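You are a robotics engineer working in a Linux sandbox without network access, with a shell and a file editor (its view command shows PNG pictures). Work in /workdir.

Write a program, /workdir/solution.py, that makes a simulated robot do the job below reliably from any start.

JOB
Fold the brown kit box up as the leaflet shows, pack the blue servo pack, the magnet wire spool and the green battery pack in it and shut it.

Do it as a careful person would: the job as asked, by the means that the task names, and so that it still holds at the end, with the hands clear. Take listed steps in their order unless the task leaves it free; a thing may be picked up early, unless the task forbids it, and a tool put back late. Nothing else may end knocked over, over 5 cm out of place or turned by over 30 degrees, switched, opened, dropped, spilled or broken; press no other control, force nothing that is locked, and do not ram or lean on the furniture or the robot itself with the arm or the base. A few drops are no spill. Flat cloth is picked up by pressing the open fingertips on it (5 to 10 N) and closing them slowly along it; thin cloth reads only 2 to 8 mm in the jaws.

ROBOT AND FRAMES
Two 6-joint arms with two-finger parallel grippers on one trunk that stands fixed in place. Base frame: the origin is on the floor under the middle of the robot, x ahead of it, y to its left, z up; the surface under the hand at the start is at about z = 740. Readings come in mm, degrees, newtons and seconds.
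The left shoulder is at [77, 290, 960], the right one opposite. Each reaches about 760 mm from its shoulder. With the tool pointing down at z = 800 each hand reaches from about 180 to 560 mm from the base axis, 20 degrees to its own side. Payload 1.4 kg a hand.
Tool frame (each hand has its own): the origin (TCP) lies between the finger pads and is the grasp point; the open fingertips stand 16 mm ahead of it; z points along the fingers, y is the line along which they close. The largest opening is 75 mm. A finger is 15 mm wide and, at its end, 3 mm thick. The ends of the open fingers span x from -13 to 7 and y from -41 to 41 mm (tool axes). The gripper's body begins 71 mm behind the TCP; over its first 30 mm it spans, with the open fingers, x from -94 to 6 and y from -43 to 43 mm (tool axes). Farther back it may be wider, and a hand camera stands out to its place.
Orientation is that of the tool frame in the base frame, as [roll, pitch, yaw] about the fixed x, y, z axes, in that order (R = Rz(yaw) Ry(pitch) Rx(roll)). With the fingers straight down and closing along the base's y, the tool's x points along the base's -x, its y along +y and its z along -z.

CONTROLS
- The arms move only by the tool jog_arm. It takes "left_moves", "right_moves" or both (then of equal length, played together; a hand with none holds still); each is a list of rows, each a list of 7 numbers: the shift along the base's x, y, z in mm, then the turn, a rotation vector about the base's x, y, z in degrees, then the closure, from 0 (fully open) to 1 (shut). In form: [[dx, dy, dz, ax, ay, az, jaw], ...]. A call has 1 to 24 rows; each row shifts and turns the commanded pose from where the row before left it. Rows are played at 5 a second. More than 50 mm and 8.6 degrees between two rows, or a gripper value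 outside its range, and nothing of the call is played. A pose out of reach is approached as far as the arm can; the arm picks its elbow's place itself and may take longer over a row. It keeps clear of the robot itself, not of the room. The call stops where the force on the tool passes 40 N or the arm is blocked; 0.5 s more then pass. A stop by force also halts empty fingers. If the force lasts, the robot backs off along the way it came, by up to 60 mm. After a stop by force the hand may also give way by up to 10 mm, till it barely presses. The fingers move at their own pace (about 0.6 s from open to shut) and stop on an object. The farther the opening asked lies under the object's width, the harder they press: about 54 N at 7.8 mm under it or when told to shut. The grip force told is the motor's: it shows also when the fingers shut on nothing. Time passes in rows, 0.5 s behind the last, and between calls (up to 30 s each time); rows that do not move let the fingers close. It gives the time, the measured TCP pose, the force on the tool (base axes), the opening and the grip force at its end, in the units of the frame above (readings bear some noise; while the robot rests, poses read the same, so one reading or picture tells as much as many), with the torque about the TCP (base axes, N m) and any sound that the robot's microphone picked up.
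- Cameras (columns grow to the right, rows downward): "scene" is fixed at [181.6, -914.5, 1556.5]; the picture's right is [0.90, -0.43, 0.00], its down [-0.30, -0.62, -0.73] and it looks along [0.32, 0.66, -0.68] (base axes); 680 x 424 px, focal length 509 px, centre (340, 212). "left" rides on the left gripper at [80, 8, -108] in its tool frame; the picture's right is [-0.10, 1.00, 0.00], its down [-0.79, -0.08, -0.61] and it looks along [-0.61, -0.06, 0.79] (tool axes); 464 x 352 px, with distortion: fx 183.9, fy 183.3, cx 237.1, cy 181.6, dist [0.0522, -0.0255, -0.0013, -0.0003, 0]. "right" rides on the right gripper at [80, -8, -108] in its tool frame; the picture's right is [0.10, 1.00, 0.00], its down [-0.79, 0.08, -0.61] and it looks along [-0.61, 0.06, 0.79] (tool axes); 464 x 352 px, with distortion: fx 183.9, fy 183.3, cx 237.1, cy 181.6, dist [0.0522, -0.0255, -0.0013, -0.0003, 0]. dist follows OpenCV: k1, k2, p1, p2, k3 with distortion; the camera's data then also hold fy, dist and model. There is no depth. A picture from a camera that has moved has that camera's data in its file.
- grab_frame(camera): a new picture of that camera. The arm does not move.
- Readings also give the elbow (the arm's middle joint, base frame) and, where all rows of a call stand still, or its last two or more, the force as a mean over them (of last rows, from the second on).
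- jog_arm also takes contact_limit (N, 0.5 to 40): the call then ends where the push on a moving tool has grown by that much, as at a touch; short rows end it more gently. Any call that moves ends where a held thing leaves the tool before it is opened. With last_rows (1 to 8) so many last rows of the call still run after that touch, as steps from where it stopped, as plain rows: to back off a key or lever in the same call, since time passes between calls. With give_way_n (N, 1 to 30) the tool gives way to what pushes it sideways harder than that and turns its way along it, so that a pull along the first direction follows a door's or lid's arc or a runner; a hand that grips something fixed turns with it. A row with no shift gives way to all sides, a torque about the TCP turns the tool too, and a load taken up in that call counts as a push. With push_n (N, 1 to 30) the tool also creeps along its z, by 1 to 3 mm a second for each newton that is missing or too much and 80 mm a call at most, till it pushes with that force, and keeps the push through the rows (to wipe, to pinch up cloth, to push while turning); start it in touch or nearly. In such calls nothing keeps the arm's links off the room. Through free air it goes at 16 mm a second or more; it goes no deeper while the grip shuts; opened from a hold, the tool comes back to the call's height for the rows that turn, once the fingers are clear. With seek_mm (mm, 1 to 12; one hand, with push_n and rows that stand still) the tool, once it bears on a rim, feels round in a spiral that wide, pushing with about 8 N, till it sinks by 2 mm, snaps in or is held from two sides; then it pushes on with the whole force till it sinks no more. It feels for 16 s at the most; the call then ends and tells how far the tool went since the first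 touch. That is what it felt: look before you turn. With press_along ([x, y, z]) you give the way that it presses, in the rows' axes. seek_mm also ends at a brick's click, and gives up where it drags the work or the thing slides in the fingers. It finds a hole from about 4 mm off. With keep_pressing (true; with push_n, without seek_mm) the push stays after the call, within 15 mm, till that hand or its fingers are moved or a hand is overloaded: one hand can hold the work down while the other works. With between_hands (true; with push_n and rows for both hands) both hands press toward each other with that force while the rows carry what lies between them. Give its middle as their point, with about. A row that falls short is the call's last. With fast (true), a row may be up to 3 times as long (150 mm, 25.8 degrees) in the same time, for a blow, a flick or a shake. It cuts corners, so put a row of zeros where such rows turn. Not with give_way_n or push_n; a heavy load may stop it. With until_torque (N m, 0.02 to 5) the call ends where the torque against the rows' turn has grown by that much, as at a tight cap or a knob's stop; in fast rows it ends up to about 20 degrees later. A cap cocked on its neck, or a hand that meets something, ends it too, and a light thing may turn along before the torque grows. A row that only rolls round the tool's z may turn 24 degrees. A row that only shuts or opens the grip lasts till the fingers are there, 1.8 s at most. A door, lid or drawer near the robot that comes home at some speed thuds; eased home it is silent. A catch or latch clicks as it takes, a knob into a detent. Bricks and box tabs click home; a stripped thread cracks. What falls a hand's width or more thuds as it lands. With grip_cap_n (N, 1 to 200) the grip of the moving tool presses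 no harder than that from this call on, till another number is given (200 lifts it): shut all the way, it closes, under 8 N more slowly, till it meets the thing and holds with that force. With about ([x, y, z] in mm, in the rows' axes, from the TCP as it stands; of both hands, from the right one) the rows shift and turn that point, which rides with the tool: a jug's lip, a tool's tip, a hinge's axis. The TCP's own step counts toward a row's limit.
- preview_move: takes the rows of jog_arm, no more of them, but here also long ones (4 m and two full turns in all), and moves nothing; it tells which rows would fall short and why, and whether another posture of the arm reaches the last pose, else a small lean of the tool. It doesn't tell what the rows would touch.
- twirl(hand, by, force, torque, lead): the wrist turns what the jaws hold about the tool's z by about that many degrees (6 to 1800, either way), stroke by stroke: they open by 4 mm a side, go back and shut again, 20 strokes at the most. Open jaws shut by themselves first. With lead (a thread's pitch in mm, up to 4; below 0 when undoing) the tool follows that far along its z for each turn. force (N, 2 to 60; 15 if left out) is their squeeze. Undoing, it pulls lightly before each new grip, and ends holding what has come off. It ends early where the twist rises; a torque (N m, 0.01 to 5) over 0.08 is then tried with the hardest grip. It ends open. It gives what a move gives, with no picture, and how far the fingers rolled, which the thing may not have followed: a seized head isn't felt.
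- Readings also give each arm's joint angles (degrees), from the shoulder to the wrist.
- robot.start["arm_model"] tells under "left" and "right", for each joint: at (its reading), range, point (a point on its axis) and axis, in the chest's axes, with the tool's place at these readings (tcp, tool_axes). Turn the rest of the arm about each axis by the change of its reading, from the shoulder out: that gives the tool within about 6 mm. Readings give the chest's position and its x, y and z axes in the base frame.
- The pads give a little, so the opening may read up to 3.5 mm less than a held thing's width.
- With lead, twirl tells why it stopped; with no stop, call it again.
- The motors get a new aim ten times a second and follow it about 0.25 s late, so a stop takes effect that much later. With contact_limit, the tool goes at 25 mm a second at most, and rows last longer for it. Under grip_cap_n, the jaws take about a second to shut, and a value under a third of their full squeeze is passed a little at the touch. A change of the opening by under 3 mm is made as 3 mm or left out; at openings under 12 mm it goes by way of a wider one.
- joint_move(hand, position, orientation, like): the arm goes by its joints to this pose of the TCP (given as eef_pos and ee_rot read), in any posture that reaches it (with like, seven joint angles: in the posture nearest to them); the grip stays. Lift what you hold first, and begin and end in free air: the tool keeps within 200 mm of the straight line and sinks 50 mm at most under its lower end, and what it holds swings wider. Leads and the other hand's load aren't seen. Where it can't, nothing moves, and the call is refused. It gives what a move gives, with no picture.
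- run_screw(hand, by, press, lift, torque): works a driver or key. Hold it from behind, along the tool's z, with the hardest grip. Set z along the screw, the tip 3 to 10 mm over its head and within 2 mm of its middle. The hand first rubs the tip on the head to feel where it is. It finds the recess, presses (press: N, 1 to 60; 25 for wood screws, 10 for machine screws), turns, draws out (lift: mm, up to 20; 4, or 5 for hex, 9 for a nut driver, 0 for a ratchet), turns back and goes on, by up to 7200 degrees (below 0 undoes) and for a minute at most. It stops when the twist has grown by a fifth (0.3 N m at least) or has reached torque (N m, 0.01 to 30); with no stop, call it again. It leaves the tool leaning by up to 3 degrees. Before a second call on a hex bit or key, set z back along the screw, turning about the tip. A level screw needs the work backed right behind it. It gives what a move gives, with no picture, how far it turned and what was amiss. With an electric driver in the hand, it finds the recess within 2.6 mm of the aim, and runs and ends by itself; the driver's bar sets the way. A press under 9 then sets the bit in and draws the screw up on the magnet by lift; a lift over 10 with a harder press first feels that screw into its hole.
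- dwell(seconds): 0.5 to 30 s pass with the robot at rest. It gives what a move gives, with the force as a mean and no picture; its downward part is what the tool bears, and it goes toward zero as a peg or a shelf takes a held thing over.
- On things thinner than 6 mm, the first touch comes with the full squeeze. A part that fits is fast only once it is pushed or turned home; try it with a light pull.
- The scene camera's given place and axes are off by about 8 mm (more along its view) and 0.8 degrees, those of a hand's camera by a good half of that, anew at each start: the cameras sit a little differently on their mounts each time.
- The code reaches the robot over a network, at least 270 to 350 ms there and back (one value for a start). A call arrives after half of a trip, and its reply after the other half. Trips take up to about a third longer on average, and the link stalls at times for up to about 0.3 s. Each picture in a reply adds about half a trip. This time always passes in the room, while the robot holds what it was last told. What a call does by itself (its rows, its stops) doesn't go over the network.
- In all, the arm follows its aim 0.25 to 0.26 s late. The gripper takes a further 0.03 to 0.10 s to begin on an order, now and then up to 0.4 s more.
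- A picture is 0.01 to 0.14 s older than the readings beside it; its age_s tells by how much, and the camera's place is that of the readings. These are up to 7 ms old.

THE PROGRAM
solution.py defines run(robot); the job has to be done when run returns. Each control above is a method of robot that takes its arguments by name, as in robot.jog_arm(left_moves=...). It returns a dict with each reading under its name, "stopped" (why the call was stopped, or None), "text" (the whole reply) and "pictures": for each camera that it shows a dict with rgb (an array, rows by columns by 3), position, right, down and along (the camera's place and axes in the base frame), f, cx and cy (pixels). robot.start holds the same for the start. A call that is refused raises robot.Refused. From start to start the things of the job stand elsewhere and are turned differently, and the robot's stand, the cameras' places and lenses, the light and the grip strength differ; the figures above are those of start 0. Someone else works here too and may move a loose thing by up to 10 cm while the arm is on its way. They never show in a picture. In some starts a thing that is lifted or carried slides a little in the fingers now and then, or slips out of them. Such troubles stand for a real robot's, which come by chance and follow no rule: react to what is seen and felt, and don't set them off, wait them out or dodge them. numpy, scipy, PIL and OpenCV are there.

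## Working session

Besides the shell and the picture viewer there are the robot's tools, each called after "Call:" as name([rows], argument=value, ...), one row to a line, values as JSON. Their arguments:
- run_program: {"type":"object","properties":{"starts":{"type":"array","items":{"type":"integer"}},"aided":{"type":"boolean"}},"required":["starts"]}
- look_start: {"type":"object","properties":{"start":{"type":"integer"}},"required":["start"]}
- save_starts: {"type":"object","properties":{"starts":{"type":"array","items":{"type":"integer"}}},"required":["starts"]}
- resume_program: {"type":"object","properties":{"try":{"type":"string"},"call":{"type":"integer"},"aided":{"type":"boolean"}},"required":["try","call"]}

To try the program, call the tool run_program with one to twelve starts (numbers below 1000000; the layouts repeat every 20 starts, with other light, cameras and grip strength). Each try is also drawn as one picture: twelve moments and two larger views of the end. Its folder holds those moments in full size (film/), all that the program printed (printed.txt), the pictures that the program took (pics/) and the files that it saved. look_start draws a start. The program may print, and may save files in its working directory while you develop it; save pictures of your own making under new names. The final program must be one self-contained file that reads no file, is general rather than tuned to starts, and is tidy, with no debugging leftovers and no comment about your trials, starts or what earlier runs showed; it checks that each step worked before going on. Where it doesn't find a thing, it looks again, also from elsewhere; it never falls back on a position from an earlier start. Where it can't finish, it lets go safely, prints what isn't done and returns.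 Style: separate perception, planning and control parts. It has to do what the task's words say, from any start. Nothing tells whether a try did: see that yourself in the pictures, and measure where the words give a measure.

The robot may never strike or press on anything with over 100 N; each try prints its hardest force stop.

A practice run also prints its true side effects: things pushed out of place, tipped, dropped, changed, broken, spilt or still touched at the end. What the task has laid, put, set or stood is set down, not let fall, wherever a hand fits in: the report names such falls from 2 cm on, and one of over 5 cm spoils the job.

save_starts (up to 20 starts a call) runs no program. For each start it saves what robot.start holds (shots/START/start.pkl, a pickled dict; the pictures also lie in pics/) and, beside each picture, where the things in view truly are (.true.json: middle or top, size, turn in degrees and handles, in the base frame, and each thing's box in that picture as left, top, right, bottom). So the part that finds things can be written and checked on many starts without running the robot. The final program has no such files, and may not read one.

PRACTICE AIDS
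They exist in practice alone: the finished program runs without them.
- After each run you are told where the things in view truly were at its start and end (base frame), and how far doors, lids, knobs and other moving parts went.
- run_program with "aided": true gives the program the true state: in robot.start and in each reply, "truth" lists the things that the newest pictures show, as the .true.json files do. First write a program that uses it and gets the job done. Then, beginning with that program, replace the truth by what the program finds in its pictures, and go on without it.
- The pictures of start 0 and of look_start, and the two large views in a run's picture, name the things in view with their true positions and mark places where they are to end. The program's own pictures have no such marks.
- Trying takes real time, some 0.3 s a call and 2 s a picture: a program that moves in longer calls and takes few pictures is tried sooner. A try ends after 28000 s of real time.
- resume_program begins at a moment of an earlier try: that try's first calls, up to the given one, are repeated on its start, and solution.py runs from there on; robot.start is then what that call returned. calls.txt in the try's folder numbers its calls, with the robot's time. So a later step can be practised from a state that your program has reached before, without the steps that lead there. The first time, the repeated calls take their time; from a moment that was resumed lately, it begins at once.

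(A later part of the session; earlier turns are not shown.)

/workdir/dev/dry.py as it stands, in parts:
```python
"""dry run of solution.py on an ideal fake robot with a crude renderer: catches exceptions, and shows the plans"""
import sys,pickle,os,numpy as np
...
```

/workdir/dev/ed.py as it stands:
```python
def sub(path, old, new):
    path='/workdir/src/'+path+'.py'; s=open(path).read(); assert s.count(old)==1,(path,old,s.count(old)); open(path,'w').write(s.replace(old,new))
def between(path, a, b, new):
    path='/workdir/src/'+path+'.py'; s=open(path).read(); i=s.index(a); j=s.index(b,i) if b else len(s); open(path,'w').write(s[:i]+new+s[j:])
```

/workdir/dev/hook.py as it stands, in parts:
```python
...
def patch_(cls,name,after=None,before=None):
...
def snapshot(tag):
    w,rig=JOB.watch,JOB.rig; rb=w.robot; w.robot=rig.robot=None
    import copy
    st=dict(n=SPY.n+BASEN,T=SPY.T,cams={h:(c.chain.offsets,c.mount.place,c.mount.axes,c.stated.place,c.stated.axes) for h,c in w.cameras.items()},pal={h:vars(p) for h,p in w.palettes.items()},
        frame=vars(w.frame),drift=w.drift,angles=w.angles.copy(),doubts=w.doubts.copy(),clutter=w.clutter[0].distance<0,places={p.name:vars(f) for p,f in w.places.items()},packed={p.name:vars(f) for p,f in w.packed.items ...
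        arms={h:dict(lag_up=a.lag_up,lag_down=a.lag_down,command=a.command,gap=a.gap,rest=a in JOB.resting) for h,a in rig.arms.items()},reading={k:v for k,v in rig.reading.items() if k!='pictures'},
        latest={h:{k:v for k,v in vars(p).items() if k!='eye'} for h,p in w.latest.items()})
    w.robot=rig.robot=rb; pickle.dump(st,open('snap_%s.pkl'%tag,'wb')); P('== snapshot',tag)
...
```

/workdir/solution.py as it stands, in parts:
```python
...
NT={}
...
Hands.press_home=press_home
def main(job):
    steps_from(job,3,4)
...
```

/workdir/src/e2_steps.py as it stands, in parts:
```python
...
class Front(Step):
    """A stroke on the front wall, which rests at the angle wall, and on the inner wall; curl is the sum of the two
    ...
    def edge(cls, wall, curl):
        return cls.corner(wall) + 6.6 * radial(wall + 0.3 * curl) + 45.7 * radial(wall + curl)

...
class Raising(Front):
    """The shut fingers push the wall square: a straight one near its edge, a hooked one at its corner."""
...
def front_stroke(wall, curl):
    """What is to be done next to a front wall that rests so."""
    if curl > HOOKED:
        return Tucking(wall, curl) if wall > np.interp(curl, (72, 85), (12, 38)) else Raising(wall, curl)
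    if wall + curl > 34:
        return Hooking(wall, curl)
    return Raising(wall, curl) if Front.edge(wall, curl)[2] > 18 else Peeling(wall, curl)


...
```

```bash
cd /workdir; cat src/g_job.py
```

```text
# =====================================================================================================
# The job
# =====================================================================================================

SIDES = [Crease(name + " side", 84 * way * X, way * X, 49.5, 45, 164, 84, firm_grip=26) for name, way in (("far", 1), ("near", -1))]
WINGS = [Crease(name + " wing", vec(79.5 * way, -208, 0), way * X, 41.5, 18, 176, 84) for name, way in (("far", 1), ("near", -1))]
FLAP = Crease("flap", vec(0, -262.7, 0), -Y, 40, 35, 88, 37, steep=90)
FRONT = Crease("front wall", vec(0, 71.2, 0), Y, 50, 25, 90, 85)
EARS = [Ear("far back ear", 1, -1), Ear("near back ear", -1, -1), Ear("far front ear", 1, 1), Ear("near front ear", -1, 1)]
FRONT_FOLDS = "front wall", "wall top", "inner wall"
ROLLING = Peeling(0, 0), Raising(15, 3), Hooking(46, 5), Tucking(22, 64)
LIFTING, RAISING, SHUTTING = LidLifting(), LidRaising(), LidShutting()
EAR_HOLD, LID_HOLD = Hold((-180, 135), (40, 28), 16), Hold((16,), (35, 12), 13)
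FRONT_HOLD, TUCK_HOLD = Hold((-30,), (25, 12), 20), Hold((-180,), (40, 28), 16)

# How the folds may come out, as angle and doubt.
ROLLED = {"front wall": (90, 0), "wall top": (83, 0), "inner wall": (96, 0), "far side": (89.5, 0), "near side": (89.5, 0),
          "far front ear": (90, 0), "near front ear": (90, 0)}
CURLED = {"front wall": (24, 14), "wall top": (5, 8), "inner wall": (58, 16)}
UNROLLED = {"front wall": (45, 18), "wall top": (35, 16), "inner wall": (60, 16), "far side": (85, 4), "near side": (85, 4),
            "far front ear": (88, 8), "near front ear": (88, 8)}
SHUT = {"back wall": (90, 1), "lid": (87, 5), "flap": (90, 0), "far wing": (90, 0), "near wing": (90, 0)}
SPRUNG = {"back wall": (50, 12), "lid": (45, 12), "flap": (52, 8)}

SURVEY = [((400, 190, 140), -60, (-8, 8)), ((470, 90, 125), 10, (-22, 10)), ((350, 110, 130), -115, (5, -12))]
SEARCH = [((330, 170, 225), -15, (0, 0)), ((430, 90, 225), 0, (-15, 5)), ((350, 130, 225), -100, (0, 0)), ((330, 260, 215), 45, (0, 0))]


class Job:
    def __init__(self, robot):
        self.watch = Watch(robot)
        self.rig = Rig(robot, self.watch.chains)
        self.hands = Hands(self.rig)
        self.resting, self.holding = set(), set()
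        self.carried = None

    # ----- getting about -----

    def site(self, box=False, without=None):
        return Site(self.watch.chains, self.watch.frame, self.watch.slabs(box, without))

    def travel(self, arm, pose):
        self.resting.discard(arm)
        self.rig.travel(arm, pose, self.watch.slabs(without=self.carried and self.carried[0].part))

    def rest(self, *arms):
        for arm in arms:
            if arm in self.holding:
                self.holding.remove(arm)
                self.hands.withdraw(arm)
            if arm not in self.resting:
                position, axes = REST[arm.hand]
                self.travel(arm, Pose(position - TABLE_Z * Z, axes, ZERO, FULL_GAP).moved(BASE, arm.frame))
                self.resting.add(arm)

    def take(self, hand):
        """An arm to work with; the other one makes way unless it is holding the box."""
        arm, other = self.rig[hand], self.rig[other_hand(hand)]
        if other not in self.holding:
            self.rest(other)
        arm.frame = self.watch.frame
        return arm

    # ----- looking -----

    def go_to_lookout(self, arm, place, yaw, tilt):
        """The place is given for the left hand."""
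        side, arm.frame = vec(1, 1 if arm.hand == "left" else -1, 1), BASE
        self.travel(arm, Pose(place * side, tool_axes(side[1] * yaw, vec(*tilt, 0) * side), ZERO, FULL_GAP))

    def survey(self):
        watch, start = self.watch, self.rig.robot.start["pictures"]
        for attempt in range(3):
            self.rest(*self.rig.arms.values())
            scene, pictures = [Picture(start["scene"]), watch.grab("scene")], {}
            for hand in HANDS:
                arm = self.take(hand)
                pictures[hand] = [Picture(start[hand])] * (attempt == 0) + [watch.grab(hand)]
                for place, yaw, tilt in SURVEY:
                    self.go_to_lookout(arm, place + attempt * vec(-25, -20, 25), yaw, tilt)
                    pictures[hand].append(watch.grab(hand))
            found = watch.survey(scene, pictures)
            for arm in self.rig.arms.values():
                arm.take_up(arm.command)
            if found:
                return
        raise Failed("the blank was not found")

    def glance(self, arm, panels=()):
        frame = self.watch.see_box(arm.hand)
        arm.frame = frame or arm.frame
        return frame is not None and self.watch.sure_of(panels)

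    def inspect(self, arm, panels=()):
        """Look at the box and these folds from the places that promise to tell the most."""
        watch, numbers = self.watch, panel_numbers(*panels)
        spot = Shape(watch.angles).rim_points()[np.isin(RIMS.panel, numbers or [0])].mean(0)
        arm.frame, frame = watch.frame, watch.frame

        def doubt(pose):
            seen = watch.foresee(arm.hand, *pose.tool(frame))
            way = np.abs(arm.chain.joints(*pose.tool(frame)) - arm.q).max()
            return seen.doubts[numbers].sum() + seen.doubt_at(spot) + way / 60

        poses = viewpoints(self.site(box=True), arm.hand, spot, self.rig[other_hand(arm.hand)].balls)
        found = False
        for pose in sorted(poses, key=doubt)[:4]:
            self.travel(arm, pose.moved(frame, arm.frame))
            found |= self.glance(arm)
            if found and watch.sure_of(panels):
                break
        if not found:
            raise Failed("the box was lost from view")

    def look(self, arm, panels=()):
        if not self.glance(arm, panels):
            self.inspect(arm, panels)

    def search(self, part):
        """Look all over the table for a part."""
        for hand in HANDS:
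            arm = self.take(hand)
            for lookout in SEARCH:
                self.go_to_lookout(arm, *lookout)
                self.glance(arm)
                if self.watch.see_parts(hand, [part]):
                    return
        raise Failed("the %s was not found" % part.name)

    def approach(self, step, hover=None, panels=(), hands=None, avoid=(), box=False):
        """Plan a step and bring a hand above it; plan anew if the box turns out to lie elsewhere."""
        for holder in self.holding:
            hands, avoid = [other_hand(holder.hand)], holder.outlines
        for _ in range(4):
            planned = self.watch.frame
            stance = choose(self.site(box), step, hands, avoid)
            if stance.room < LEAST_ROOM:
                raise Stopped("there is no room for the hand")
            arm, pose = self.take(stance.hand), hover(stance.values) if hover else step.poses(*stance.values)[0]
            self.travel(arm, pose)
            if not self.glance(arm, panels):
                self.inspect(arm, panels)
                self.travel(arm, pose)
                self.glance(arm)
            if planned.apart(self.watch.frame) < 25:
                return arm, stance.values
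        raise Failed("the box doesn't stay in its place")

    # ----- placing and holding the box -----

    def make_room(self, steps, later=()):
        """Slide the box by one of its standing walls to where these steps can be done."""
        watch = self.watch
        walls = [c for c in (*SIDES, FRONT) if watch.angle(c.panel) > 30] or [FLAP] * int(watch.angle(FLAP.panel) > 30)
        for _ in range(4 if walls else 0):
            goal = choose_station(self.site(), Shape(watch.angles).rim_points()[RIMS.crease == 0][::3], steps, later)
            if goal is None:
                return
            self.rest(*self.holding)
            kinds = tuple((c, watch.angle(c.panel), facing) for c in walls for facing in (0, 180))
            for share in (1, 0.5, 0.25):
                tow = Tow(kinds, watch.frame, watch.frame.toward(goal, share))
                if choose(self.site(), tow).room > 0:
                    break
            arm, values = self.approach(tow)
            if tow.start.apart(watch.frame) < 25:
                watch.disturb(values[0][0].panel, 6)
                watch.drift, watch.frame = 10, self.hands.tow(arm, tow, values)
                self.look(arm)

    def steady(self, hold, step, later=()):
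        """See to it that one hand presses the box down, clear of where the other one has to work."""
        for holder in self.holding:
            free = choose(self.site(), step, [other_hand(holder.hand)], holder.outlines)
            if free.hand in step.hands and free.room > min(choose(self.site(), step).room - 4, FAIR_ROOM):
                return
        self.rest(*self.holding)
        plans = []
        for hand in step.hands:
            first, *others = [choose(self.site(), due, [hand]) for due in (step, *later) if hand in due.hands]
            others = [stance for stance in others if stance.room > FAIR_ROOM]
            balls = np.vstack([stance.balls for stance in (first, *others)])
            room = min(first.room, choose(self.site(box=True), hold, [other_hand(hand)], balls).room)
            plans.append((min(room, 16) + 4 * len(others), other_hand(hand), balls))
        _, hand, balls = max(plans, key=lambda plan: plan[0])
        arm, values = self.approach(hold, hands=[hand], avoid=balls, box=True)
        self.holding.add(arm)
        self.hands.press_down(arm, hold.poses(*values)[1])

    # ----- folding -----

    def crease(self, c, later=()):
        watch, arm = self.watch, None
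        for _ in range(12):
            if watch.angle(c.panel) >= c.enough:
                return
            self.rest(*self.holding)
            self.make_room([c], later)
            keep = arm and choose(self.site(), c, [arm.hand]).room > FAIR_ROOM
            arm, values = self.approach(c, hands=[arm.hand] if keep else None)
            start = max(watch.angle(c.panel), 0)
            pinch = Pinch(c, start)
            watch.expect({c.panel: (max(pinch.rest - 10, start), 22)})
            for ear in EARS:
                if ear.wall == c.panel:
                    watch.disturb(ear.panel, 12 if pinch.bending else 3)
            self.hands.pinch_up(arm, pinch, values)
            self.look(arm, [c.panel])
        if watch.angle(c.panel) < c.enough - 6:
            raise Failed("the %s is not folded" % c.panel)

    def fold_sides(self):
        """The handier side comes first, as the blank can then be slid by it.  If both are out of reach, the
        lid's flap is raised to serve for that."""
        rooms = {c.panel: choose(self.site(), c).room for c in (*SIDES, FLAP)}
        first, second = sorted(SIDES, key=lambda c: -rooms[c.panel])
        if rooms[first.panel] < min(rooms[FLAP.panel], 6):
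            self.crease(FLAP)
        self.crease(first, [second])
        self.crease(second, EARS)

    def fold_ear(self, ear, later):
        watch = self.watch
        for _ in range(3):
            if watch.angle(ear.panel) >= EAR_ENOUGH:
                return
            self.make_room([ear], later)
            self.steady(EAR_HOLD, ear, later[:1])
            start = watch.angle(ear.panel)
            arm, values = self.approach(ear, lambda values: ear.astride(*values, start).raised(HOVER), [ear.panel, ear.wall])
            start, wall = watch.angle(ear.panel), watch.angle(ear.wall)
            watch.expect({ear.panel: (start, 6), ear.wall: (wall - 4, 9)}, {ear.panel: (60, 18), ear.wall: (wall, 5)})
            if self.hands.fold_ear(arm, ear, values, wall, start):
                watch.expect({ear.panel: (85, 6), ear.wall: (wall, 4)})
            self.look(arm, [ear.panel])
        if watch.angle(ear.panel) < EAR_ENOUGH - 10:
            raise Failed("the %s is not folded" % ear.panel)

    def fold_ears(self):
        for number, ear in enumerate(EARS):
            self.fold_ear(ear, EARS[number + 1:])

    def front_stroke(self):
        wall, top, inner = map(self.watch.angle, FRONT_FOLDS)
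        return front_stroke(max(wall, 0), top + inner)

    def work_front(self, arm, stroke, values):
        watch, hands = self.watch, self.hands
        unchanged = {name: (watch.angle(name), 5) for name in FRONT_FOLDS}
        if isinstance(stroke, Peeling):
            watch.expect({**unchanged, "front wall": (12, 9)})
            hands.peel_front(arm, stroke, values)
        elif isinstance(stroke, Raising):
            watch.expect({**unchanged, "front wall": (42, 14)})
            hands.raise_front(arm, stroke, values)
        elif isinstance(stroke, Hooking):
            watch.expect(unchanged, CURLED)
            if hands.hook_front(arm, stroke, values):
                watch.expect(CURLED)
        else:
            watch.expect(UNROLLED)
            if hands.tuck_front(arm, stroke, values):
                watch.expect(UNROLLED, ROLLED)

    def roll_over(self):
        for _ in range(16):
            if sum(map(self.watch.angle, FRONT_FOLDS)) > 260:
                return
            self.make_room(ROLLING)
            planned = self.front_stroke()
            if isinstance(planned, Hooking):
                self.rest(*self.holding)
            elif isinstance(planned, Tucking):
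                self.steady(TUCK_HOLD, planned)
            else:
                self.steady(FRONT_HOLD, planned, [ROLLING[1]])
            arm, values = self.approach(planned, panels=["front wall"])
            stroke = self.front_stroke()
            if type(stroke) is type(planned):
                self.work_front(arm, stroke, values)
                self.look(arm, ["front wall"])
        raise Failed("the front wall's tabs are not in their slots")

    def fold_lid(self):
        self.crease(FLAP, WINGS)
        first, second = sorted(WINGS, key=lambda c: -choose(self.site(), c).room)
        self.crease(first, [second])
        self.crease(second, [LIFTING, RAISING])

    def lid_angle(self):
        return self.watch.angle("back wall") + self.watch.angle("lid")

    def approach_lid(self, lid):
        return self.approach(lid, lambda values: lid.pushing(values, max(self.lid_angle(), 14), 15).backed(70), ["back wall", "lid"])

    def raise_back_wall(self):
        watch = self.watch
        for _ in range(5):
            if self.lid_angle() > 33:
                return self.make_room([SHUTTING])
            self.make_room([LIFTING, RAISING] if self.lid_angle() < 11 else [RAISING], [SHUTTING])
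            self.steady(LID_HOLD, RAISING, [LIFTING])
            if self.lid_angle() < 11:
                arm, values = self.approach(LIFTING, panels=["flap"])
                watch.expect({"back wall": (15, 9), "lid": (4, 4), "flap": (watch.angle("flap"), 4)})
                self.hands.lift_lid(arm, LIFTING, values, watch.angle("flap"))
            else:
                arm, values = self.approach_lid(RAISING)
                start = self.lid_angle()
                watch.expect({"back wall": (35, 10), "lid": (5, 5)})
                self.hands.raise_lid(arm, RAISING, values, start)
            self.look(arm, ["back wall", "lid"])
        raise Failed("the back wall is not raised")

    # ----- packing and shutting -----

    def pack(self, part):
        watch = self.watch
        self.rest(*self.holding)
        for attempt in range(8):
            if watch.place_of(part) is None:
                self.search(part)
            place = watch.packed.get(part)
            if place and (part.like(place, part.berth).apart(part.berth) < 45 or attempt > 3):
                return
            source = watch.place_of(part)
            carry, stance = plan_carry(self.site(True, part), part, source, watch.frame.carrying(part.berth))
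            if stance.room < LEAST_ROOM:
                continue
            arm, taking = self.take(stance.hand), carry.taking(*stance.values)
            arm.frame = source
            self.travel(arm, taking.backed(45).raised(HOVER))
            seen = watch.see_parts(arm.hand, {part, *watch.places}).get(part)
            if seen is None:
                watch.note_part(part, None)
            elif source.apart(part.like(seen, source)) < 30:
                arm.frame = part.like(seen, source)
                self.carried = carry, arm.frame, taking
                if self.hands.pick_up(arm, part, taking, part.span(stance.values[0][0])):
                    self.deliver(arm, carry, stance.values)
                self.carried = None
        raise Failed("the %s is not in the box" % part.name)

    def deliver(self, arm, carry, values):
        watch, setting = self.watch, carry.setting(*values)
        berth, arm.frame = watch.frame.relative(carry.target), carry.target
        self.travel(arm, setting.raised(HOVER))
        if norm(berth.origin) < 70:
            self.look(arm)
            arm.frame = arm.frame.carrying(berth)
            if arm.frame.apart(carry.target) > 15:
                self.travel(arm, setting.raised(HOVER))
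        self.hands.set_down(arm, setting)
        watch.note_part(carry.part, arm.frame.carrying(carry.arrival(*values)))
        watch.see_parts(arm.hand, [carry.part])

    def shut(self):
        watch = self.watch
        for _ in range(4):
            self.make_room([SHUTTING])
            arm, values = self.approach_lid(SHUTTING)
            start, flap = self.lid_angle(), watch.angle("flap")
            watch.expect(SPRUNG, SHUT)
            self.hands.shut_lid(arm, SHUTTING, values, start, flap)
            self.look(arm, ["lid"])
            if self.lid_angle() > 172:
                return
        raise Failed("the lid doesn't stay shut")

    # ----- the whole -----

    def let_go(self):
        """Put back what is carried, and take the hands off the work.  Gives the arms that were at it."""
        busy = sorted(set(self.rig.arms.values()) - self.resting, key=lambda arm: (arm in self.holding, arm.hand))
        self.holding.clear()
        for arm in busy:
            if len(arm.load):
                carry, arm.frame, taking = self.carried
                if arm.width > min(carry.part.size) - 6:
                    self.travel(arm, taking.raised(HOVER))
                    self.hands.set_down(arm, taking)
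                arm.load, self.carried = NOTHING, None
                self.watch.note_part(carry.part, None)
                self.watch.see_parts(arm.hand, [carry.part])
            self.hands.let_go(arm)
        return busy

    def persist(self, step, *arguments):
        """Do a step; after a stop, let go, look at the box afresh and go on from how it is."""
        for attempt in range(4):
            try:
                if attempt:
                    busy = self.let_go()
                    if busy and self.watch.clutter:
                        self.watch.drift = 20
                        self.inspect(busy[0], self.watch.loose_panels())
                return step(*arguments)
            except Stopped as stop:
                trouble = stop
        raise Failed(trouble)

    def steps(self):
        return [("finding the things", self.survey), ("raising the sides", self.fold_sides), ("folding in the ears", self.fold_ears),
                ("rolling the front wall over", self.roll_over), ("folding the lid's flap and wings", self.fold_lid),
                ("raising the back wall", self.raise_back_wall), *[("packing the " + part.name, self.pack, part) for part in PARTS],
                ("shutting the lid", self.shut)]


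def run(robot):
    job = Job(robot)
    steps = job.steps()
    try:
        while steps:
            job.persist(*steps[0][1:])
            steps.pop(0)
    except Failed as trouble:
        print("Not done: %s.  Cause: %s." % (", ".join(step[0] for step in steps), trouble))
    try:
        if steps:
            job.let_go()
        job.rest(*job.rig.arms.values())
    except Stopped as stop:
        print("The hands are not back at rest: %s." % stop)
```

```bash
cd /workdir; python dev/lv.py 69 12 0 700 v | cut -c1-220
```

```text
snap /workdir/runs/064_start12/snap_2.pkl 0.005656854249492863 ['stopped', 'text', 'time_s', 'left_eef_pos', 'left_ee_rot', 'left_contact_force', 'left_mean force', 'left
161 station (349,87,-4) -> (348,62,-21) -26>24 4s
163 TOW  l ['far side', (87.0), 180] -0 0 r24 |l fs 91/88
170 PRESS_DOWN  r -30 8 -7 159 -1 -16 r20
173 PEEL_FRONT  l 0 -0 -0 r24
174 l g[-0 176 0] e[-1 -4 1] F[3 9 2] w30/30 ffe=84 nfe=85
175 l g[-0 192 72] e[-4 1 -0] F[1 -1 -2] w29/30 fw=11 ffe=84 nfe=85 |l fw 8/11 wt -1/-1(5) iw -1/-1(5) |l wt -1/-1(4) iw -1/-1(4)
178 PEEL_FRONT  l 0 -0 -0 r24
179 l g[-0 176 0] e[-3 -4 -1] F[0 7 2] w30/30 wt=-2 ffe=84 nfe=85
180 l g[-0 192 72] e[-0 1 2] F[-0 -1 -2] w29/30 fw=13 ffe=84 nfe=85 |l fw 11/13 wt -2/-1(5) iw -2/-0(5) |l wt -2/-1(4) iw -2/-0(4)
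183 PEEL_FRONT  l 0 -0 -0 r24
184 l g[-0 176 0] e[-1 -5 -0] F[3 9 2] w30/30 wt=-2 fw=2 ffe=84 nfe=85
185 l g[-0 192 72] e[-1 0 1] F[0 -1 -2] w29/30 fw=12 ffe=84 nfe=85 |l fw 12/12 wt -3/-1(5) iw -3/-0(5) |l wt -3/-1(4) iw -3/-0(4)
188 PEEL_FRONT  l 0 -0 -0 r24
189 l g[-0 176 0] e[-1 -4 -1] F[4 9 1] w30/30 wt=-2 ffe=84 nfe=85
190 l g[-0 192 72] e[1 1 -2] F[0 -0 -3] w29/30 fw=12 ffe=84 nfe=85 |l fw 12/12 wt -3/-1(5) iw -3/-0(5) |l wt -3/-1(4) iw -3/-0(4)
193 FAILED rolling the front wall over enough
193 LETGO
195 == snapshot 3
199 end nfe=85 fw=12 cpu 14
```

```bash
cd /workdir; cat > /tmp/e.py <<'EOF'
exec(open('dev/ed.py').read())
sub('e2_steps','Raising(wall, curl) if Front.edge(wall, curl)[2] > 18 else','Raising(wall, curl) if Front.edge(wall, max(curl, 0))[2] > 13 else')
EOF
python /tmp/e.py; grep -n "def front_stroke" -A8 src/e2_steps.py; cat dev/hook.py; cat dev/rp.py
```

```text
279:def front_stroke(wall, curl):
280-    """What is to be done next to a front wall that rests so."""
281-    if curl > HOOKED:
282-        return Tucking(wall, curl) if wall > np.interp(curl, (72, 85), (12, 38)) else Raising(wall, curl)
283-    if wall + curl > 34:
284-        return Hooking(wall, curl)
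285-    return Raising(wall, curl) if Front.edge(wall, max(curl, 0))[2] > 13 else Peeling(wall, curl)
286-
287-
"""development wrapper: builds the program from src/, logs, and compares with the truth"""
import sys,glob,pickle,time,traceback
exec(''.join(open(f).read() for f in sorted(glob.glob('/workdir/src/*.py'))))
np.set_printoptions(precision=1,suppress=True,linewidth=220)
def tname(n):
    n=n.replace('brown kit box','').strip()
    return {'':'floor','lid flap':'flap'}.get(n,n.replace('left','far').replace('right','near').replace('lid wing','wing'))
SHORT=dict(zip(PANEL_NAMES,'floor fw wt iw bw lid flap fs ffe fbe fwg ns nfe nbe nwg'.split()))
class Spy:
    def __init__(s,robot):
        s.robot=robot; s.start=robot.start; s.Refused=robot.Refused; s.T={}; s.log=[]; s.n=0; s.time=0; s.take('start',{},robot.start)
    def take(s,k,kw,r):
        s.seen={tname(t['name']):t for t in r.get('truth',[])}; s.T.update(s.seen); s.log.append((k,kw,r)); s.time=r.get('time_s',s.time)
        ex=[(a,v) for a,v in r.items() if not any(a.endswith(x) for x in ['_pos','_rot','_force','_torque','_width',' angles','_elbow','position','axes',' force']) and a not in ('text','truth','pictures','time_s','arm_model') and v is not None and 'joints allow' not in a and 'so far' not in a and 'left the tool' not in str(v)]
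        if ex and k in('jog_arm','joint_move','dwell') and not r.get('stopped'): P('NOTE',str(ex)[:130])
        return r
    def __getattr__(s,k):
        def f(**kw):
            s.n+=1; return s.take(k,kw,getattr(s.robot,k)(**kw))
        return f
    def frame(s):
        b=s.T.get('floor'); return b and Frame(vec(*b['centre'][:2],740),wrap(b['yaw']+180))
SPY=JOB=None; VERBOSE=set(); STACK=[]; BASEN=0
def P(*a): print('%d/%.0f'%(SPY.n+BASEN,SPY.time) if SPY else '',*a)
def F(f): return '(%.0f,%.0f,%.0f)'%(*f.origin[:2],f.yaw)
def truth(names=None): return ' '.join('%s=%.0f'%(SHORT[n],t['now']) for n,t in SPY.seen.items() if 'now' in t and abs(t['now'])>1.5 and (names is None or n in names))
def tpart(p,inbox):
    t=SPY.T.get(p.name)
    if not t: return ''
    f=Frame(vec(*t['centre']),t.get('yaw',0)); return F(SPY.frame().relative(f) if inbox else f)+('' if t['centre'][2]<758 else 'z%.0f'%t['centre'][2])
def patch_(cls,name,after=None,before=None):
    f=getattr(cls,name) if cls else globals()[name]
    def g(*a,**k):
        ctx=before(*a,**k) if before else None; STACK.append(name); t=time.process_time()
        try: r=f(*a,**k)
        finally: STACK.pop()
        if after: after(r,ctx,time.process_time()-t,*a,**k)
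        return r
    setattr(cls,name,g) if cls else globals().__setitem__(name,g)
def _see(r,d0,t,w,hand):
    s=LAST[0]; tf=SPY.frame(); tr=lambda n:SPY.seen.get(n,{}).get('now')
    folds=' '.join('%s %.0f%s(%.0f)'%(SHORT[n],w.angles[k],'' if tr(n) is None else '/%.0f'%tr(n),w.doubts[k]) for k,n in enumerate(PANEL_NAMES) if d0[k]>KNOWN or (tr(n) is not None and abs(tr(n)-w.angles[k])>7))
    P(' see',hand[0],'m%.2f/%.0f'%(s.match,s.support),'NONE' if r is None else F(w.frame)+' z%+.0f'%(r.origin[2]-740),'T'+F(tf) if tf else '',folds)
LAST=[None]
patch_(BoxFit,'solve',lambda r,*a,**k:LAST.__setitem__(0,r if LAST[0] is None or r.match>=LAST[0].match else LAST[0]))
patch_(Watch,'see_box',_see,lambda w,h:(LAST.__setitem__(0,None),w.doubts.copy())[1])
patch_(Watch,'survey',lambda r,c,t,w,*a:P('survey',r,F(w.frame),'T'+F(SPY.frame()) if SPY.frame() else '',[(p.name[:4],F(f)) for p,f in w.places.items()],[c.offsets for c in w.chains.values()],'%.0fs'%t))
patch_(Watch,'see_parts',lambda r,c,t,w,h,ps:P(' parts',h[0],' '.join('%s %s T%s'%(p.name[:4],(F(w.packed[p])+'in' if p in w.packed else F(r[p])) if p in r else '-',tpart(p,p in w.packed)) for p in ps)))
patch_(None,'choose_station',lambda r,c,t,site,o,steps,later=():r and P('station',F(site.frame),'->',F(r),'%.0f>%.0f'%tuple(rate_stations(site,steps,vec(*[(*f.origin[:2],f.yaw) for f in (site.frame,r)]))),'%.0fs'%t))
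CH=[None]
patch_(None,'choose',lambda r,*a,**k:CH.__setitem__(0,r)); patch_(None,'plan_carry',lambda r,*a,**k:CH.__setitem__(0,r[1]))
patch_(Job,'let_go',None,lambda j:P('LETGO'))
def _stroke(name):
    def before(h,arm,*a):
        st=CH[0]; P(name.upper(),getattr(getattr(a[0],'crease',a[0]),'panel',getattr(a[0],'name','')) if a else '',arm.hand[0],' '.join('%.0f'%v if np.ndim(v)==0 and not isinstance(v,tuple) else str([getattr(u,'panel',np.round(u) if isinstance(u,float) else u) for u in v]).replace('np.float64','') for v in st.values) if st else '','room %.0f'%st.room if st else '',*['%.0f'%x for x in a[2:] if isinstance(x,(float,bool,np.bool_,int))])
    patch_(Hands,name,None,before)
for n in vars(Hands).copy():
    if n not in('withdraw','push_lid','let_go','plant','follow') and n[0]!='_': _stroke(n)
def _play(r,arms,t,rig,*a,**k):
    if VERBOSE&set(STACK) and 'travel' not in STACK:
        for x in arms: P('    %s g%s e%s F%s w%.0f/%.0f'%(x.hand[0],x.goal.round(0),(x.tip-x.goal).round(0),x.felt.round(0),x.width,x.gap),truth(WATCHED))
WATCHED=None
patch_(Rig,'play',_play,lambda rig,*a,**k:[x for x in rig.arms.values() if x.rows]); patch_(Rig,'travel')
def snapshot(tag):
    w,rig=JOB.watch,JOB.rig; rb=w.robot; w.robot=rig.robot=None
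    import copy
    st=dict(n=SPY.n+BASEN,T=SPY.T,cams={h:(c.chain.offsets,c.mount.place,c.mount.axes,c.stated.place,c.stated.axes) for h,c in w.cameras.items()},pal={h:vars(p) for h,p in w.palettes.items()},
        frame=vars(w.frame),drift=w.drift,angles=w.angles.copy(),doubts=w.doubts.copy(),clutter=w.clutter[0].distance<0,places={p.name:vars(f) for p,f in w.places.items()},packed={p.name:vars(f) for p,f in w.packed.items()},
        arms={h:dict(lag_up=a.lag_up,lag_down=a.lag_down,command=a.command,gap=a.gap,rest=a in JOB.resting) for h,a in rig.arms.items()},reading={k:v for k,v in rig.reading.items() if k!='pictures'},
        latest={h:{k:v for k,v in vars(p).items() if k!='eye'} for h,p in w.latest.items()})
    w.robot=rig.robot=rb; pickle.dump(st,open('snap_%s.pkl'%tag,'wb')); P('== snapshot',tag)
def restore(robot,path):
    global BASEN
    st=pickle.load(open(path,'rb')); BASEN=st['n']; SPY.T={**st['T'],**SPY.T}
    HandCamera.__init__=lambda s,hand,start:(setattr(s,'hand',hand),setattr(s,'chain',Chain(hand,st['cams'][hand][0])),setattr(s,'mount',Eye(*st['cams'][hand][1:3])),setattr(s,'stated',Eye(*st['cams'][hand][3:])))[0]
    robot.start={**st['reading'],**robot.start}; job=Job(robot); w=job.watch
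    w.palettes={h:Palette(**p) for h,p in st['pal'].items()}; w.frame=Frame(**st['frame']); w.drift,w.angles,w.doubts=st['drift'],st['angles'],st['doubts']; w.clutter=[Slab(st['clutter'],CLUTTER_HEIGHT)]
    w.places={p:Frame(**st['places'][p.name]) for p in PARTS if p.name in st['places']}
    w.packed={p:Frame(**st['packed'][p.name]) for p in PARTS if p.name in st.get('packed',{})}
    for h,d in st['latest'].items(): w.latest[h]=p=Picture.__new__(Picture); vars(p).update(d)
    for h,d in st['arms'].items():
        a=job.rig[h]; a.take_up(d['command']); a.lag_up,a.lag_down,a.gap=d['lag_up'],d['lag_down'],d['gap']; a.frame=w.frame
        if d['rest']: job.resting.add(a)
    return job
def steps_from(job,first=0,last=99):
    for k,st in list(enumerate(job.steps()))[first:last]:
        try: job.persist(*st[1:]); job.rest(*job.holding)
        except Failed as e:
            P('FAILED',st[0],e); job.let_go()
            if k<3: raise
        snapshot(str(k))
    job.rest(*job.rig.arms.values()); SPY.grab_frame(camera='scene')
_Stopped=Stopped.__init__
def _st(s,*a): _Stopped(s,*a); P('STOP',str(a)[:110])
Stopped.__init__=_st
def wrapped(f,snap=None):
    def run(robot):
        global SPY,JOB
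        sys.stdout=open('out.txt','w',buffering=1); SPY=Spy(robot)
        try: JOB=restore(SPY,snap(robot) if callable(snap) else snap) if snap else Job(SPY); f(JOB)
        except (Stopped,Failed) as e: P('ABORT',repr(e)[:300])
        except Exception: P('CRASH',traceback.format_exc()[-1500:])
        finally:
            P('end',truth(),'cpu %.0f'%time.process_time()); pickle.dump(SPY.log,open('log.pkl','wb'))
    return run
patch_(Hands,'plant',lambda r,n,t,h,arm,p,v:P('  plant want %.0f aim %.0f got %.0f n%d F%s'%(p.inside,*r,SPY.n-n,arm.felt.round(0))),lambda *a:SPY.n)

def find_snap(pattern):
    def f(robot):
        c=[(abs(pickle.load(open(p,'rb'))['reading']['time_s']-robot.start.get('time_s',0))+norm(vec(*pickle.load(open(p,'rb'))['reading']['left_eef_pos'])-robot.start.get('left_eef_pos',0))/50,p) for p in glob.glob('/workdir/runs/'+pattern)]
        d,p=min(c); print('snap',p,d,list(robot.start)); open('base.txt','w').write(str(pickle.load(open(p,'rb'))['n'])); open('snapfrom.txt','w').write(p); return p
    return f
"""rp.py RUN START a b [panels]: per call, the calibrated fingertip in the true box frame;  rp.py RUN START pics i j k: contact sheet"""
import sys; sys.path.insert(0,'/workdir/dev')
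from data import *
d=glob.glob('/workdir/runs/%03d_start%s'%(int(sys.argv[1]),sys.argv[2]))[0]; log=pickle.load(open(d+'/log.pkl','rb'))
SHORT=dict(zip(PANEL_NAMES,'floor fw wt iw bw lid flap fs ffe fbe fwg ns nfe nbe nwg'.split()))
base=0
if os.path.exists(d+'/base.txt'): base=int(open(d+'/base.txt').read())
if sys.argv[3]=='pics':
    ims=[]
    for i in map(int,sys.argv[4:]):
        k,kw,r=log[i-base]; cam,data=list(r['pictures'].items())[0]; im=np.asarray(data['rgb'],np.uint8)[...,::-1]
        im=im[::-1,::-1].copy() if cam!='scene' else cv2.resize(im[60:320,70:413],(464,352)); cv2.putText(im,'%d %s'%(i,cam),(4,18),0,.55,(0,255,255),2); ims.append(im)
    grid(ims,min(3,len(ims))); sys.exit()
sn=sorted(glob.glob(d+'/snap_*.pkl')); off={h:pickle.load(open(sn[0],'rb'))['cams'][h][0] for h in HANDS} if sn else pickle.load(open(d+'/off.pkl','rb'))
a,b=map(int,sys.argv[3:5]); W=sys.argv[5].split(',') if sys.argv[5:] else []; T={}
for i,(k,kw,r) in enumerate(log):
    seen={tname(t['name']):t for t in r.get('truth',[])}; T.update(seen)
    if not a<=i+base<=b: continue
    f=T['floor']; f=Frame(vec(*f['centre'][:2],740),wrap(f['yaw']+180)); s='%d %s'%(i+base,k[:4]+' '+kw.get('camera',''))
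    for h in HANDS:
        if kw.get(h+'_moves'):
            q=Chain(h).joints(*read_pose(r,h)); p,ax=Chain(h,off[h]).tcp(q); A=f.axes.T@ax
            w=r[h+'_gripper_width']; s+='%s n%d %s%s z%s w%.0f/%.0f G%.0f F%s'%(h[0],len(kw[h+'_moves']),f.from_base(p+ax@(FINGERTIP-w/2*Y)).round(0),f.from_base(p+ax@(FINGERTIP+w/2*Y)).round(0),np.degrees(np.arcsin(A[:2,2])).round(0),w,75*(1-kw[h+'_moves'][-1][6]),r[h+'_finger_force'],(f.axes.T@vec(*r[h+'_contact_force'])).round(0))
    if k=='jog_arm': print(re.sub(r'\[ ','[',re.sub(' +',' ',s.replace('jog_','').replace('. ',' ').replace('.]',']'))),'(%.0f,%.0f,%.0f)'%(*f.origin[:2],f.yaw),*['%s=%.0f'%(SHORT[n],t['now']) for n,t in seen.items() if SHORT.get(n) in W and 'now' in t],r.get('heard') or '',(r.get('stopped') or '')[11:60])
```

```bash
cd /workdir; python - <<'EOF'
s=open('solution.py').read()
s=s.replace("def main(job):","""def sn(job,hold,*a):
    if hold is TUCK_HOLD and not job.holding and 'h' not in NT: NT['h']=1; snapshot('h')
patch_(Job,'steady',None,sn)
def main(job):""")
open('solution.py','w').write(s)
EOF
python -c "
exec(open('solution.py').read()); print('ok', run)"
```

```text
ok <function wrapped.<locals>.run at 0x7fa20d3a5e40>
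```

Call:
resume_program(try="064_start12", call=161, aided=true)

```text
start 12: the program ran to its end; ended at 567 s after 84 calls; force stops 0; side effects: none; picture: runs/070_start12/film.png
truly, at the start (base frame, mm): brown kit box middle [298.0, 78.0, 741.0], turned -145.0 degrees; blue servo pack middle [551.0, 172.0, 752.0], turned 88.0 degrees; brown kit box inside top [299.0, 77.0, 743.0], turned -145.0 degrees; magnet wire spool middle [535.0, 24.0, 751.0], turned -67.0 degrees; green battery pack middle [553.0, -116.0, 751.0], turned 123.0 degrees; brown kit box right back ear middle [266.0, -65.0, 741.0], turned to 0.0 degrees (shut 90.0, open 0.0); brown kit box right lid wing middle [330.0, -139.0, 741.0], turned to 0.0 degrees (shut 90.0, open 0.0); brown kit box right side middle [209.0, 16.0, 741.0], turned to -0.0 degrees (shut 90.0, open 0.0); brown kit box back wall middle [355.0, -3.0, 741.0], turned to -0.0 degrees (shut 90.0, open 0.0); brown kit box lid middle [409.0, -80.0, 741.0], turned to 0.0 degrees (shut 90.0, open 0.0); brown kit box front wall middle [241.0, 160.0, 741.0], turned to -0.0 degrees (shut 90.0, open 0.0); brown kit box wall top middle [225.0, 183.0, 741.0], turned to -0.0 degrees (shut 90.0, open 0.0); brown kit box left front ear middle [329.0, 223.0, 741.0], turned to -0.0 degrees (shut 90.0, open 0.0); brown kit box inner wall middle [209.0, 205.0, 741.0], turned to 0.0 degrees (shut 90.0, open 0.0); brown kit box left side middle [387.0, 140.0, 741.0], turned to -0.0 degrees (shut 90.0, open 0.0); brown kit box right front ear middle [151.0, 99.0, 741.0], turned to -0.0 degrees (shut 90.0, open 0.0)
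truly, at the end (base frame, mm): brown kit box middle [353.0, 63.0, 742.0], turned 164.0 degrees; blue servo pack middle [551.0, 172.0, 752.0], turned 88.0 degrees; brown kit box inside top [352.0, 61.0, 743.0], turned 164.0 degrees; magnet wire spool middle [606.0, -34.0, 751.0], turned -57.0 degrees; green battery pack middle [555.0, -120.0, 751.0], turned 129.0 degrees; red t-shirt middle [295.0, 402.0, 775.0], its own corners (two of the hem, then the upper outer ends) [[249.0, 396.0, 743.0], [290.0, 389.0, 741.0], [341.0, 330.0, 741.0], [275.0, 504.0, 741.0]], the middle of its top edge [348.0, 416.0, 747.0], 20% lying open; folded blue t-shirt middle [346.0, -350.0, 771.0], turned -89.0 degrees; folded blue t-shirt middle [349.0, -346.0, 750.0], turned -91.0 degrees; brown kit box lid flap middle [276.0, -210.0, 742.0], turned to 0.1 degrees (shut 90.0, open 0.0); brown kit box right front ear middle [319.0, 146.0, 766.0], turned to 89.6 degrees (shut 90.0, open 0.0); brown kit box wall top middle [372.0, 131.0, 791.0], turned to 87.1 degrees (shut 90.0, open 0.0); brown kit box front wall middle [373.0, 135.0, 766.0], turned to 89.4 degrees (shut 90.0, open 0.0); brown kit box left lid wing middle [394.0, -153.0, 742.0], turned to 0.2 degrees (shut 90.0, open 0.0); brown kit box inner wall middle [371.0, 128.0, 767.0], turned to 92.0 degrees (shut 90.0, open 0.0); brown kit box lid middle [301.0, -124.0, 741.0], turned to 0.0 degrees (shut 90.0, open 0.0); green t-shirt middle [553.0, 415.0, 775.0], its own corners (two of the hem, then the upper outer ends) [[598.0, 420.0, 743.0], [557.0, 427.0, 741.0], [507.0, 487.0, 741.0], [573.0, 313.0, 741.0]], the middle of its top edge [499.0, 401.0, 747.0], 20% lying open
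truly, parts that move: brown kit box right back ear turns from 90 (shut) to 0 (open) degrees: 0 at the start, 0 to 86 on the way, 85.7 at the end; brown kit box right lid wing turns from 90 (shut) to 0 (open) degrees: 0 at the start, 0 to 0.2 on the way, 0.2 at the end; brown kit box right side turns from 90 (shut) to 0 (open) degrees: -0 at the start, -0 to 89.2 on the way, 89.2 at the end; brown kit box back wall turns from 90 (shut) to 0 (open) degrees: -0 at the start, -0.2 to 0.4 on the way, -0 at the end; brown kit box lid turns from 90 (shut) to 0 (open) degrees: 0 at the start, -0.2 to 0.1 on the way, 0 at the end; brown kit box front wall turns from 90 (shut) to 0 (open) degrees: -0 at the start, -0 to 90.6 on the way, 89.4 at the end; brown kit box wall top turns from 90 (shut) to 0 (open) degrees: -0 at the start, -0.4 to 87.5 on the way, 87.1 at the end; brown kit box left front ear turns from 90 (shut) to 0 (open) degrees: -0 at the start, -0 to 98.1 on the way, 89.6 at the end
```

```bash
cd /workdir; python dev/lv.py 70 12 0 700 v | cut -c1-220
```

```text
snap /workdir/runs/064_start12/snap_2.pkl 0.005656854249492863 ['stopped', 'text', 'time_s', 'left_eef_pos', 'left_ee_rot', 'left_contact_force', 'left_mean force', 'left
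161 station (349,87,-4) -> (348,62,-21) -26>24 4s
163 TOW  l ['far side', (87.0), 180] -0 0 r24 |l fs 91/88
170 PRESS_DOWN  r -30 8 -8 159 -1 -16 r20
173 PEEL_FRONT  l 0 -0 -0 r24
174 l g[-0 176 0] e[-2 -3 1] F[2 8 2] w30/30 ffe=84 nfe=85
175 l g[-0 192 72] e[-4 3 0] F[-0 -1 -3] w29/30 fw=14 nfe=85 ffe=84 |l fw 12/14 wt -1/0(5) iw -1/1(5) |l wt -1/0(5) iw -1/1(5)
178 RAISE_FRONT  l 0 4 -2 r20 |l fw 40/40(6) wt -1/1(5) iw -1/1(5) |l fw 41/40 wt -2/1(4) iw -2/1(5) |l wt -0/1(4) iw -0/1(4)
197 HOOK_FRONT  l 0 0 -0 r24 |l fw 18/20 wt 6/1(7) iw 67/65(8)
202 == snapshot h |r wt 6(7) iw 67/65(7)
205 PRESS_DOWN  r -180 -2 -1 1 -1 -0 r24 |l wt 6/1(6) iw 64/65(6)
208 TUCK_FRONT  l 0 -0 -0 r24
209 l g[-56 123 59] e[-2 -1 -1] F[4 3 -1] w52/52 iw=71 wt=2 nfe=85 fw=30
210 l g[-56 111 67] e[0 1 -1] F[3 2 -1] w52/52 iw=73 wt=2 nfe=85 fw=37
211 l g[-56 98 73] e[0 1 -2] F[3 3 -1] w52/52 iw=76 wt=2 nfe=85 fw=46
212 l g[-56 84 76] e[0 2 -3] F[3 3 -1] w52/52 nfe=85 wt=3 iw=77 fw=56 ffe=85
213 l g[-56 76 74] e[-0 1 -1] F[3 3 -1] w52/52 nfe=85 wt=4 iw=81 fw=59 ffe=86
214 l g[-56 69 70] e[0 2 -1] F[3 3 -1] w52/50 nfe=85 wt=4 iw=88 fw=61 ffe=86
215 l g[-56 63 66] e[0 1 -1] F[2 4 1] w49/48 nfe=85 wt=5 iw=95 fw=63 ffe=86
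216 l g[-56 57 61] e[1 -0 -1] F[4 4 0] w46/45 nfe=85 iw=102 wt=6 fw=64 ffe=86
217 l g[-56 52 56] e[1 1 -1] F[3 3 2] w43/42 nfe=93 iw=104 wt=6 fw=71 ffe=87
219 l g[-56 48 50] e[0 -0 -0] F[3 4 -0] w38/40 nfe=99 iw=108 wt=6 fw=80 ffe=88
220 l g[-56 46 44] e[0 -3 1] F[4 4 1] w38/38 nfe=89 iw=109 wt=6 fw=87 ffe=89
221 l g[-56 46 37] e[-1 -3 1] F[-1 2 0] w34/36 nfe=89 iw=118 wt=8 fw=88 ffe=89
222 l g[-56 48 31] e[-2 -3 0] F[-2 1 4] w32/32 nfe=90 iw=125 wt=8 fw=90 ffe=90
223 l g[-56 51 26] e[-2 -3 3] F[-3 3 5] w28/29 nfe=90 iw=128 wt=12 fw=90 ffe=90
224 l g[-56 55 22] e[-1 -3 6] F[-3 2 7] w25/24 nfe=90 iw=128 wt=16 fw=90 ffe=90
225 l g[-56 61 19] e[-2 -2 8] F[-0 1 10] w20/17 nfe=90 iw=127 wt=26 fw=90 ffe=90
226 l g[-56 68 18] e[-2 -2 8] F[1 -0 12] w15/9 nfe=90 wt=36 iw=126 fw=90 ffe=90
227 l g[-56 68 18] e[-2 1 6] F[0 -1 10] w10/9 nfe=90 iw=122 wt=52 fw=90 ffe=90
228 l g[-56 68 18] e[-2 2 6] F[-0 -1 10] w8/0 nfe=90 iw=122 wt=58 fw=91 ffe=90
229 l g[55 71 74] e[-3 2 3] F[-4 0 3] w9/0 nfe=90 iw=120 wt=60 fw=90 ffe=90
229 roll 12 tip [-60.  74.  25.] heel [51. 74. 78.] roll 13 G10
230 l g[62 72 54] e[-4 2 5] F[-6 2 2] w9/0 nfe=90 iw=120 wt=60 fw=90 ffe=90
230 roll 22 tip [-61.  73.  28.] heel [58. 74. 60.] roll 23 G10
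231 l g[62 72 54] e[-4 2 3] F[1 1 11] w9/0 nfe=90 iw=119 wt=60 fw=90 ffe=90
231 press 10 tip [-61.  73.  27.] heel [58. 74. 57.] roll 24 G10
232 l g[62 72 54] e[-12 2 -5] F[1 -1 17] w9/0 nfe=90 iw=119 fw=90 wt=60 ffe=90
232 press 18 tip [-70.  72.  24.] heel [51. 74. 49.] roll 26 G9
233 l g[62 72 54] e[-14 2 -7] F[3 0 24] w9/0 nfe=90 iw=118 fw=90 wt=61 ffe=90
233 press 26 tip [-72.  72.  23.] heel [49. 74. 47.] roll 27 G9
234 l g[62 72 54] e[-16 2 -12] F[-0 -0 29] w9/0 nfe=90 iw=112 fw=90 wt=68 ffe=90
234 press 32 tip [-74.  73.  19.] heel [47. 74. 42.] roll 27 G12
235 NOTE [('heard', 'click, click')]
235 l g[62 72 54] e[-16 2 -14] F[0 -0 28] w14/14 nfe=90 fw=90 iw=93 wt=88 ffe=90
235 eased tip [-75.  73.  18.] heel [47. 74. 40.] roll 27 G0
236 l g[-56 82 95] e[-4 -0 3] F[1 -0 -2] w70/70 wt=87 nfe=90 fw=89 iw=92 |l m0.99/108 NONET(353,63,-16) fw 45/89(18) wt 35/87(16) iw 60/92(16) ffe 88(8) nfe 88/90(8) |l m
243 == snapshot 3
245 end nfe=90 wt=87 fw=89 iw=92 cpu 17
```

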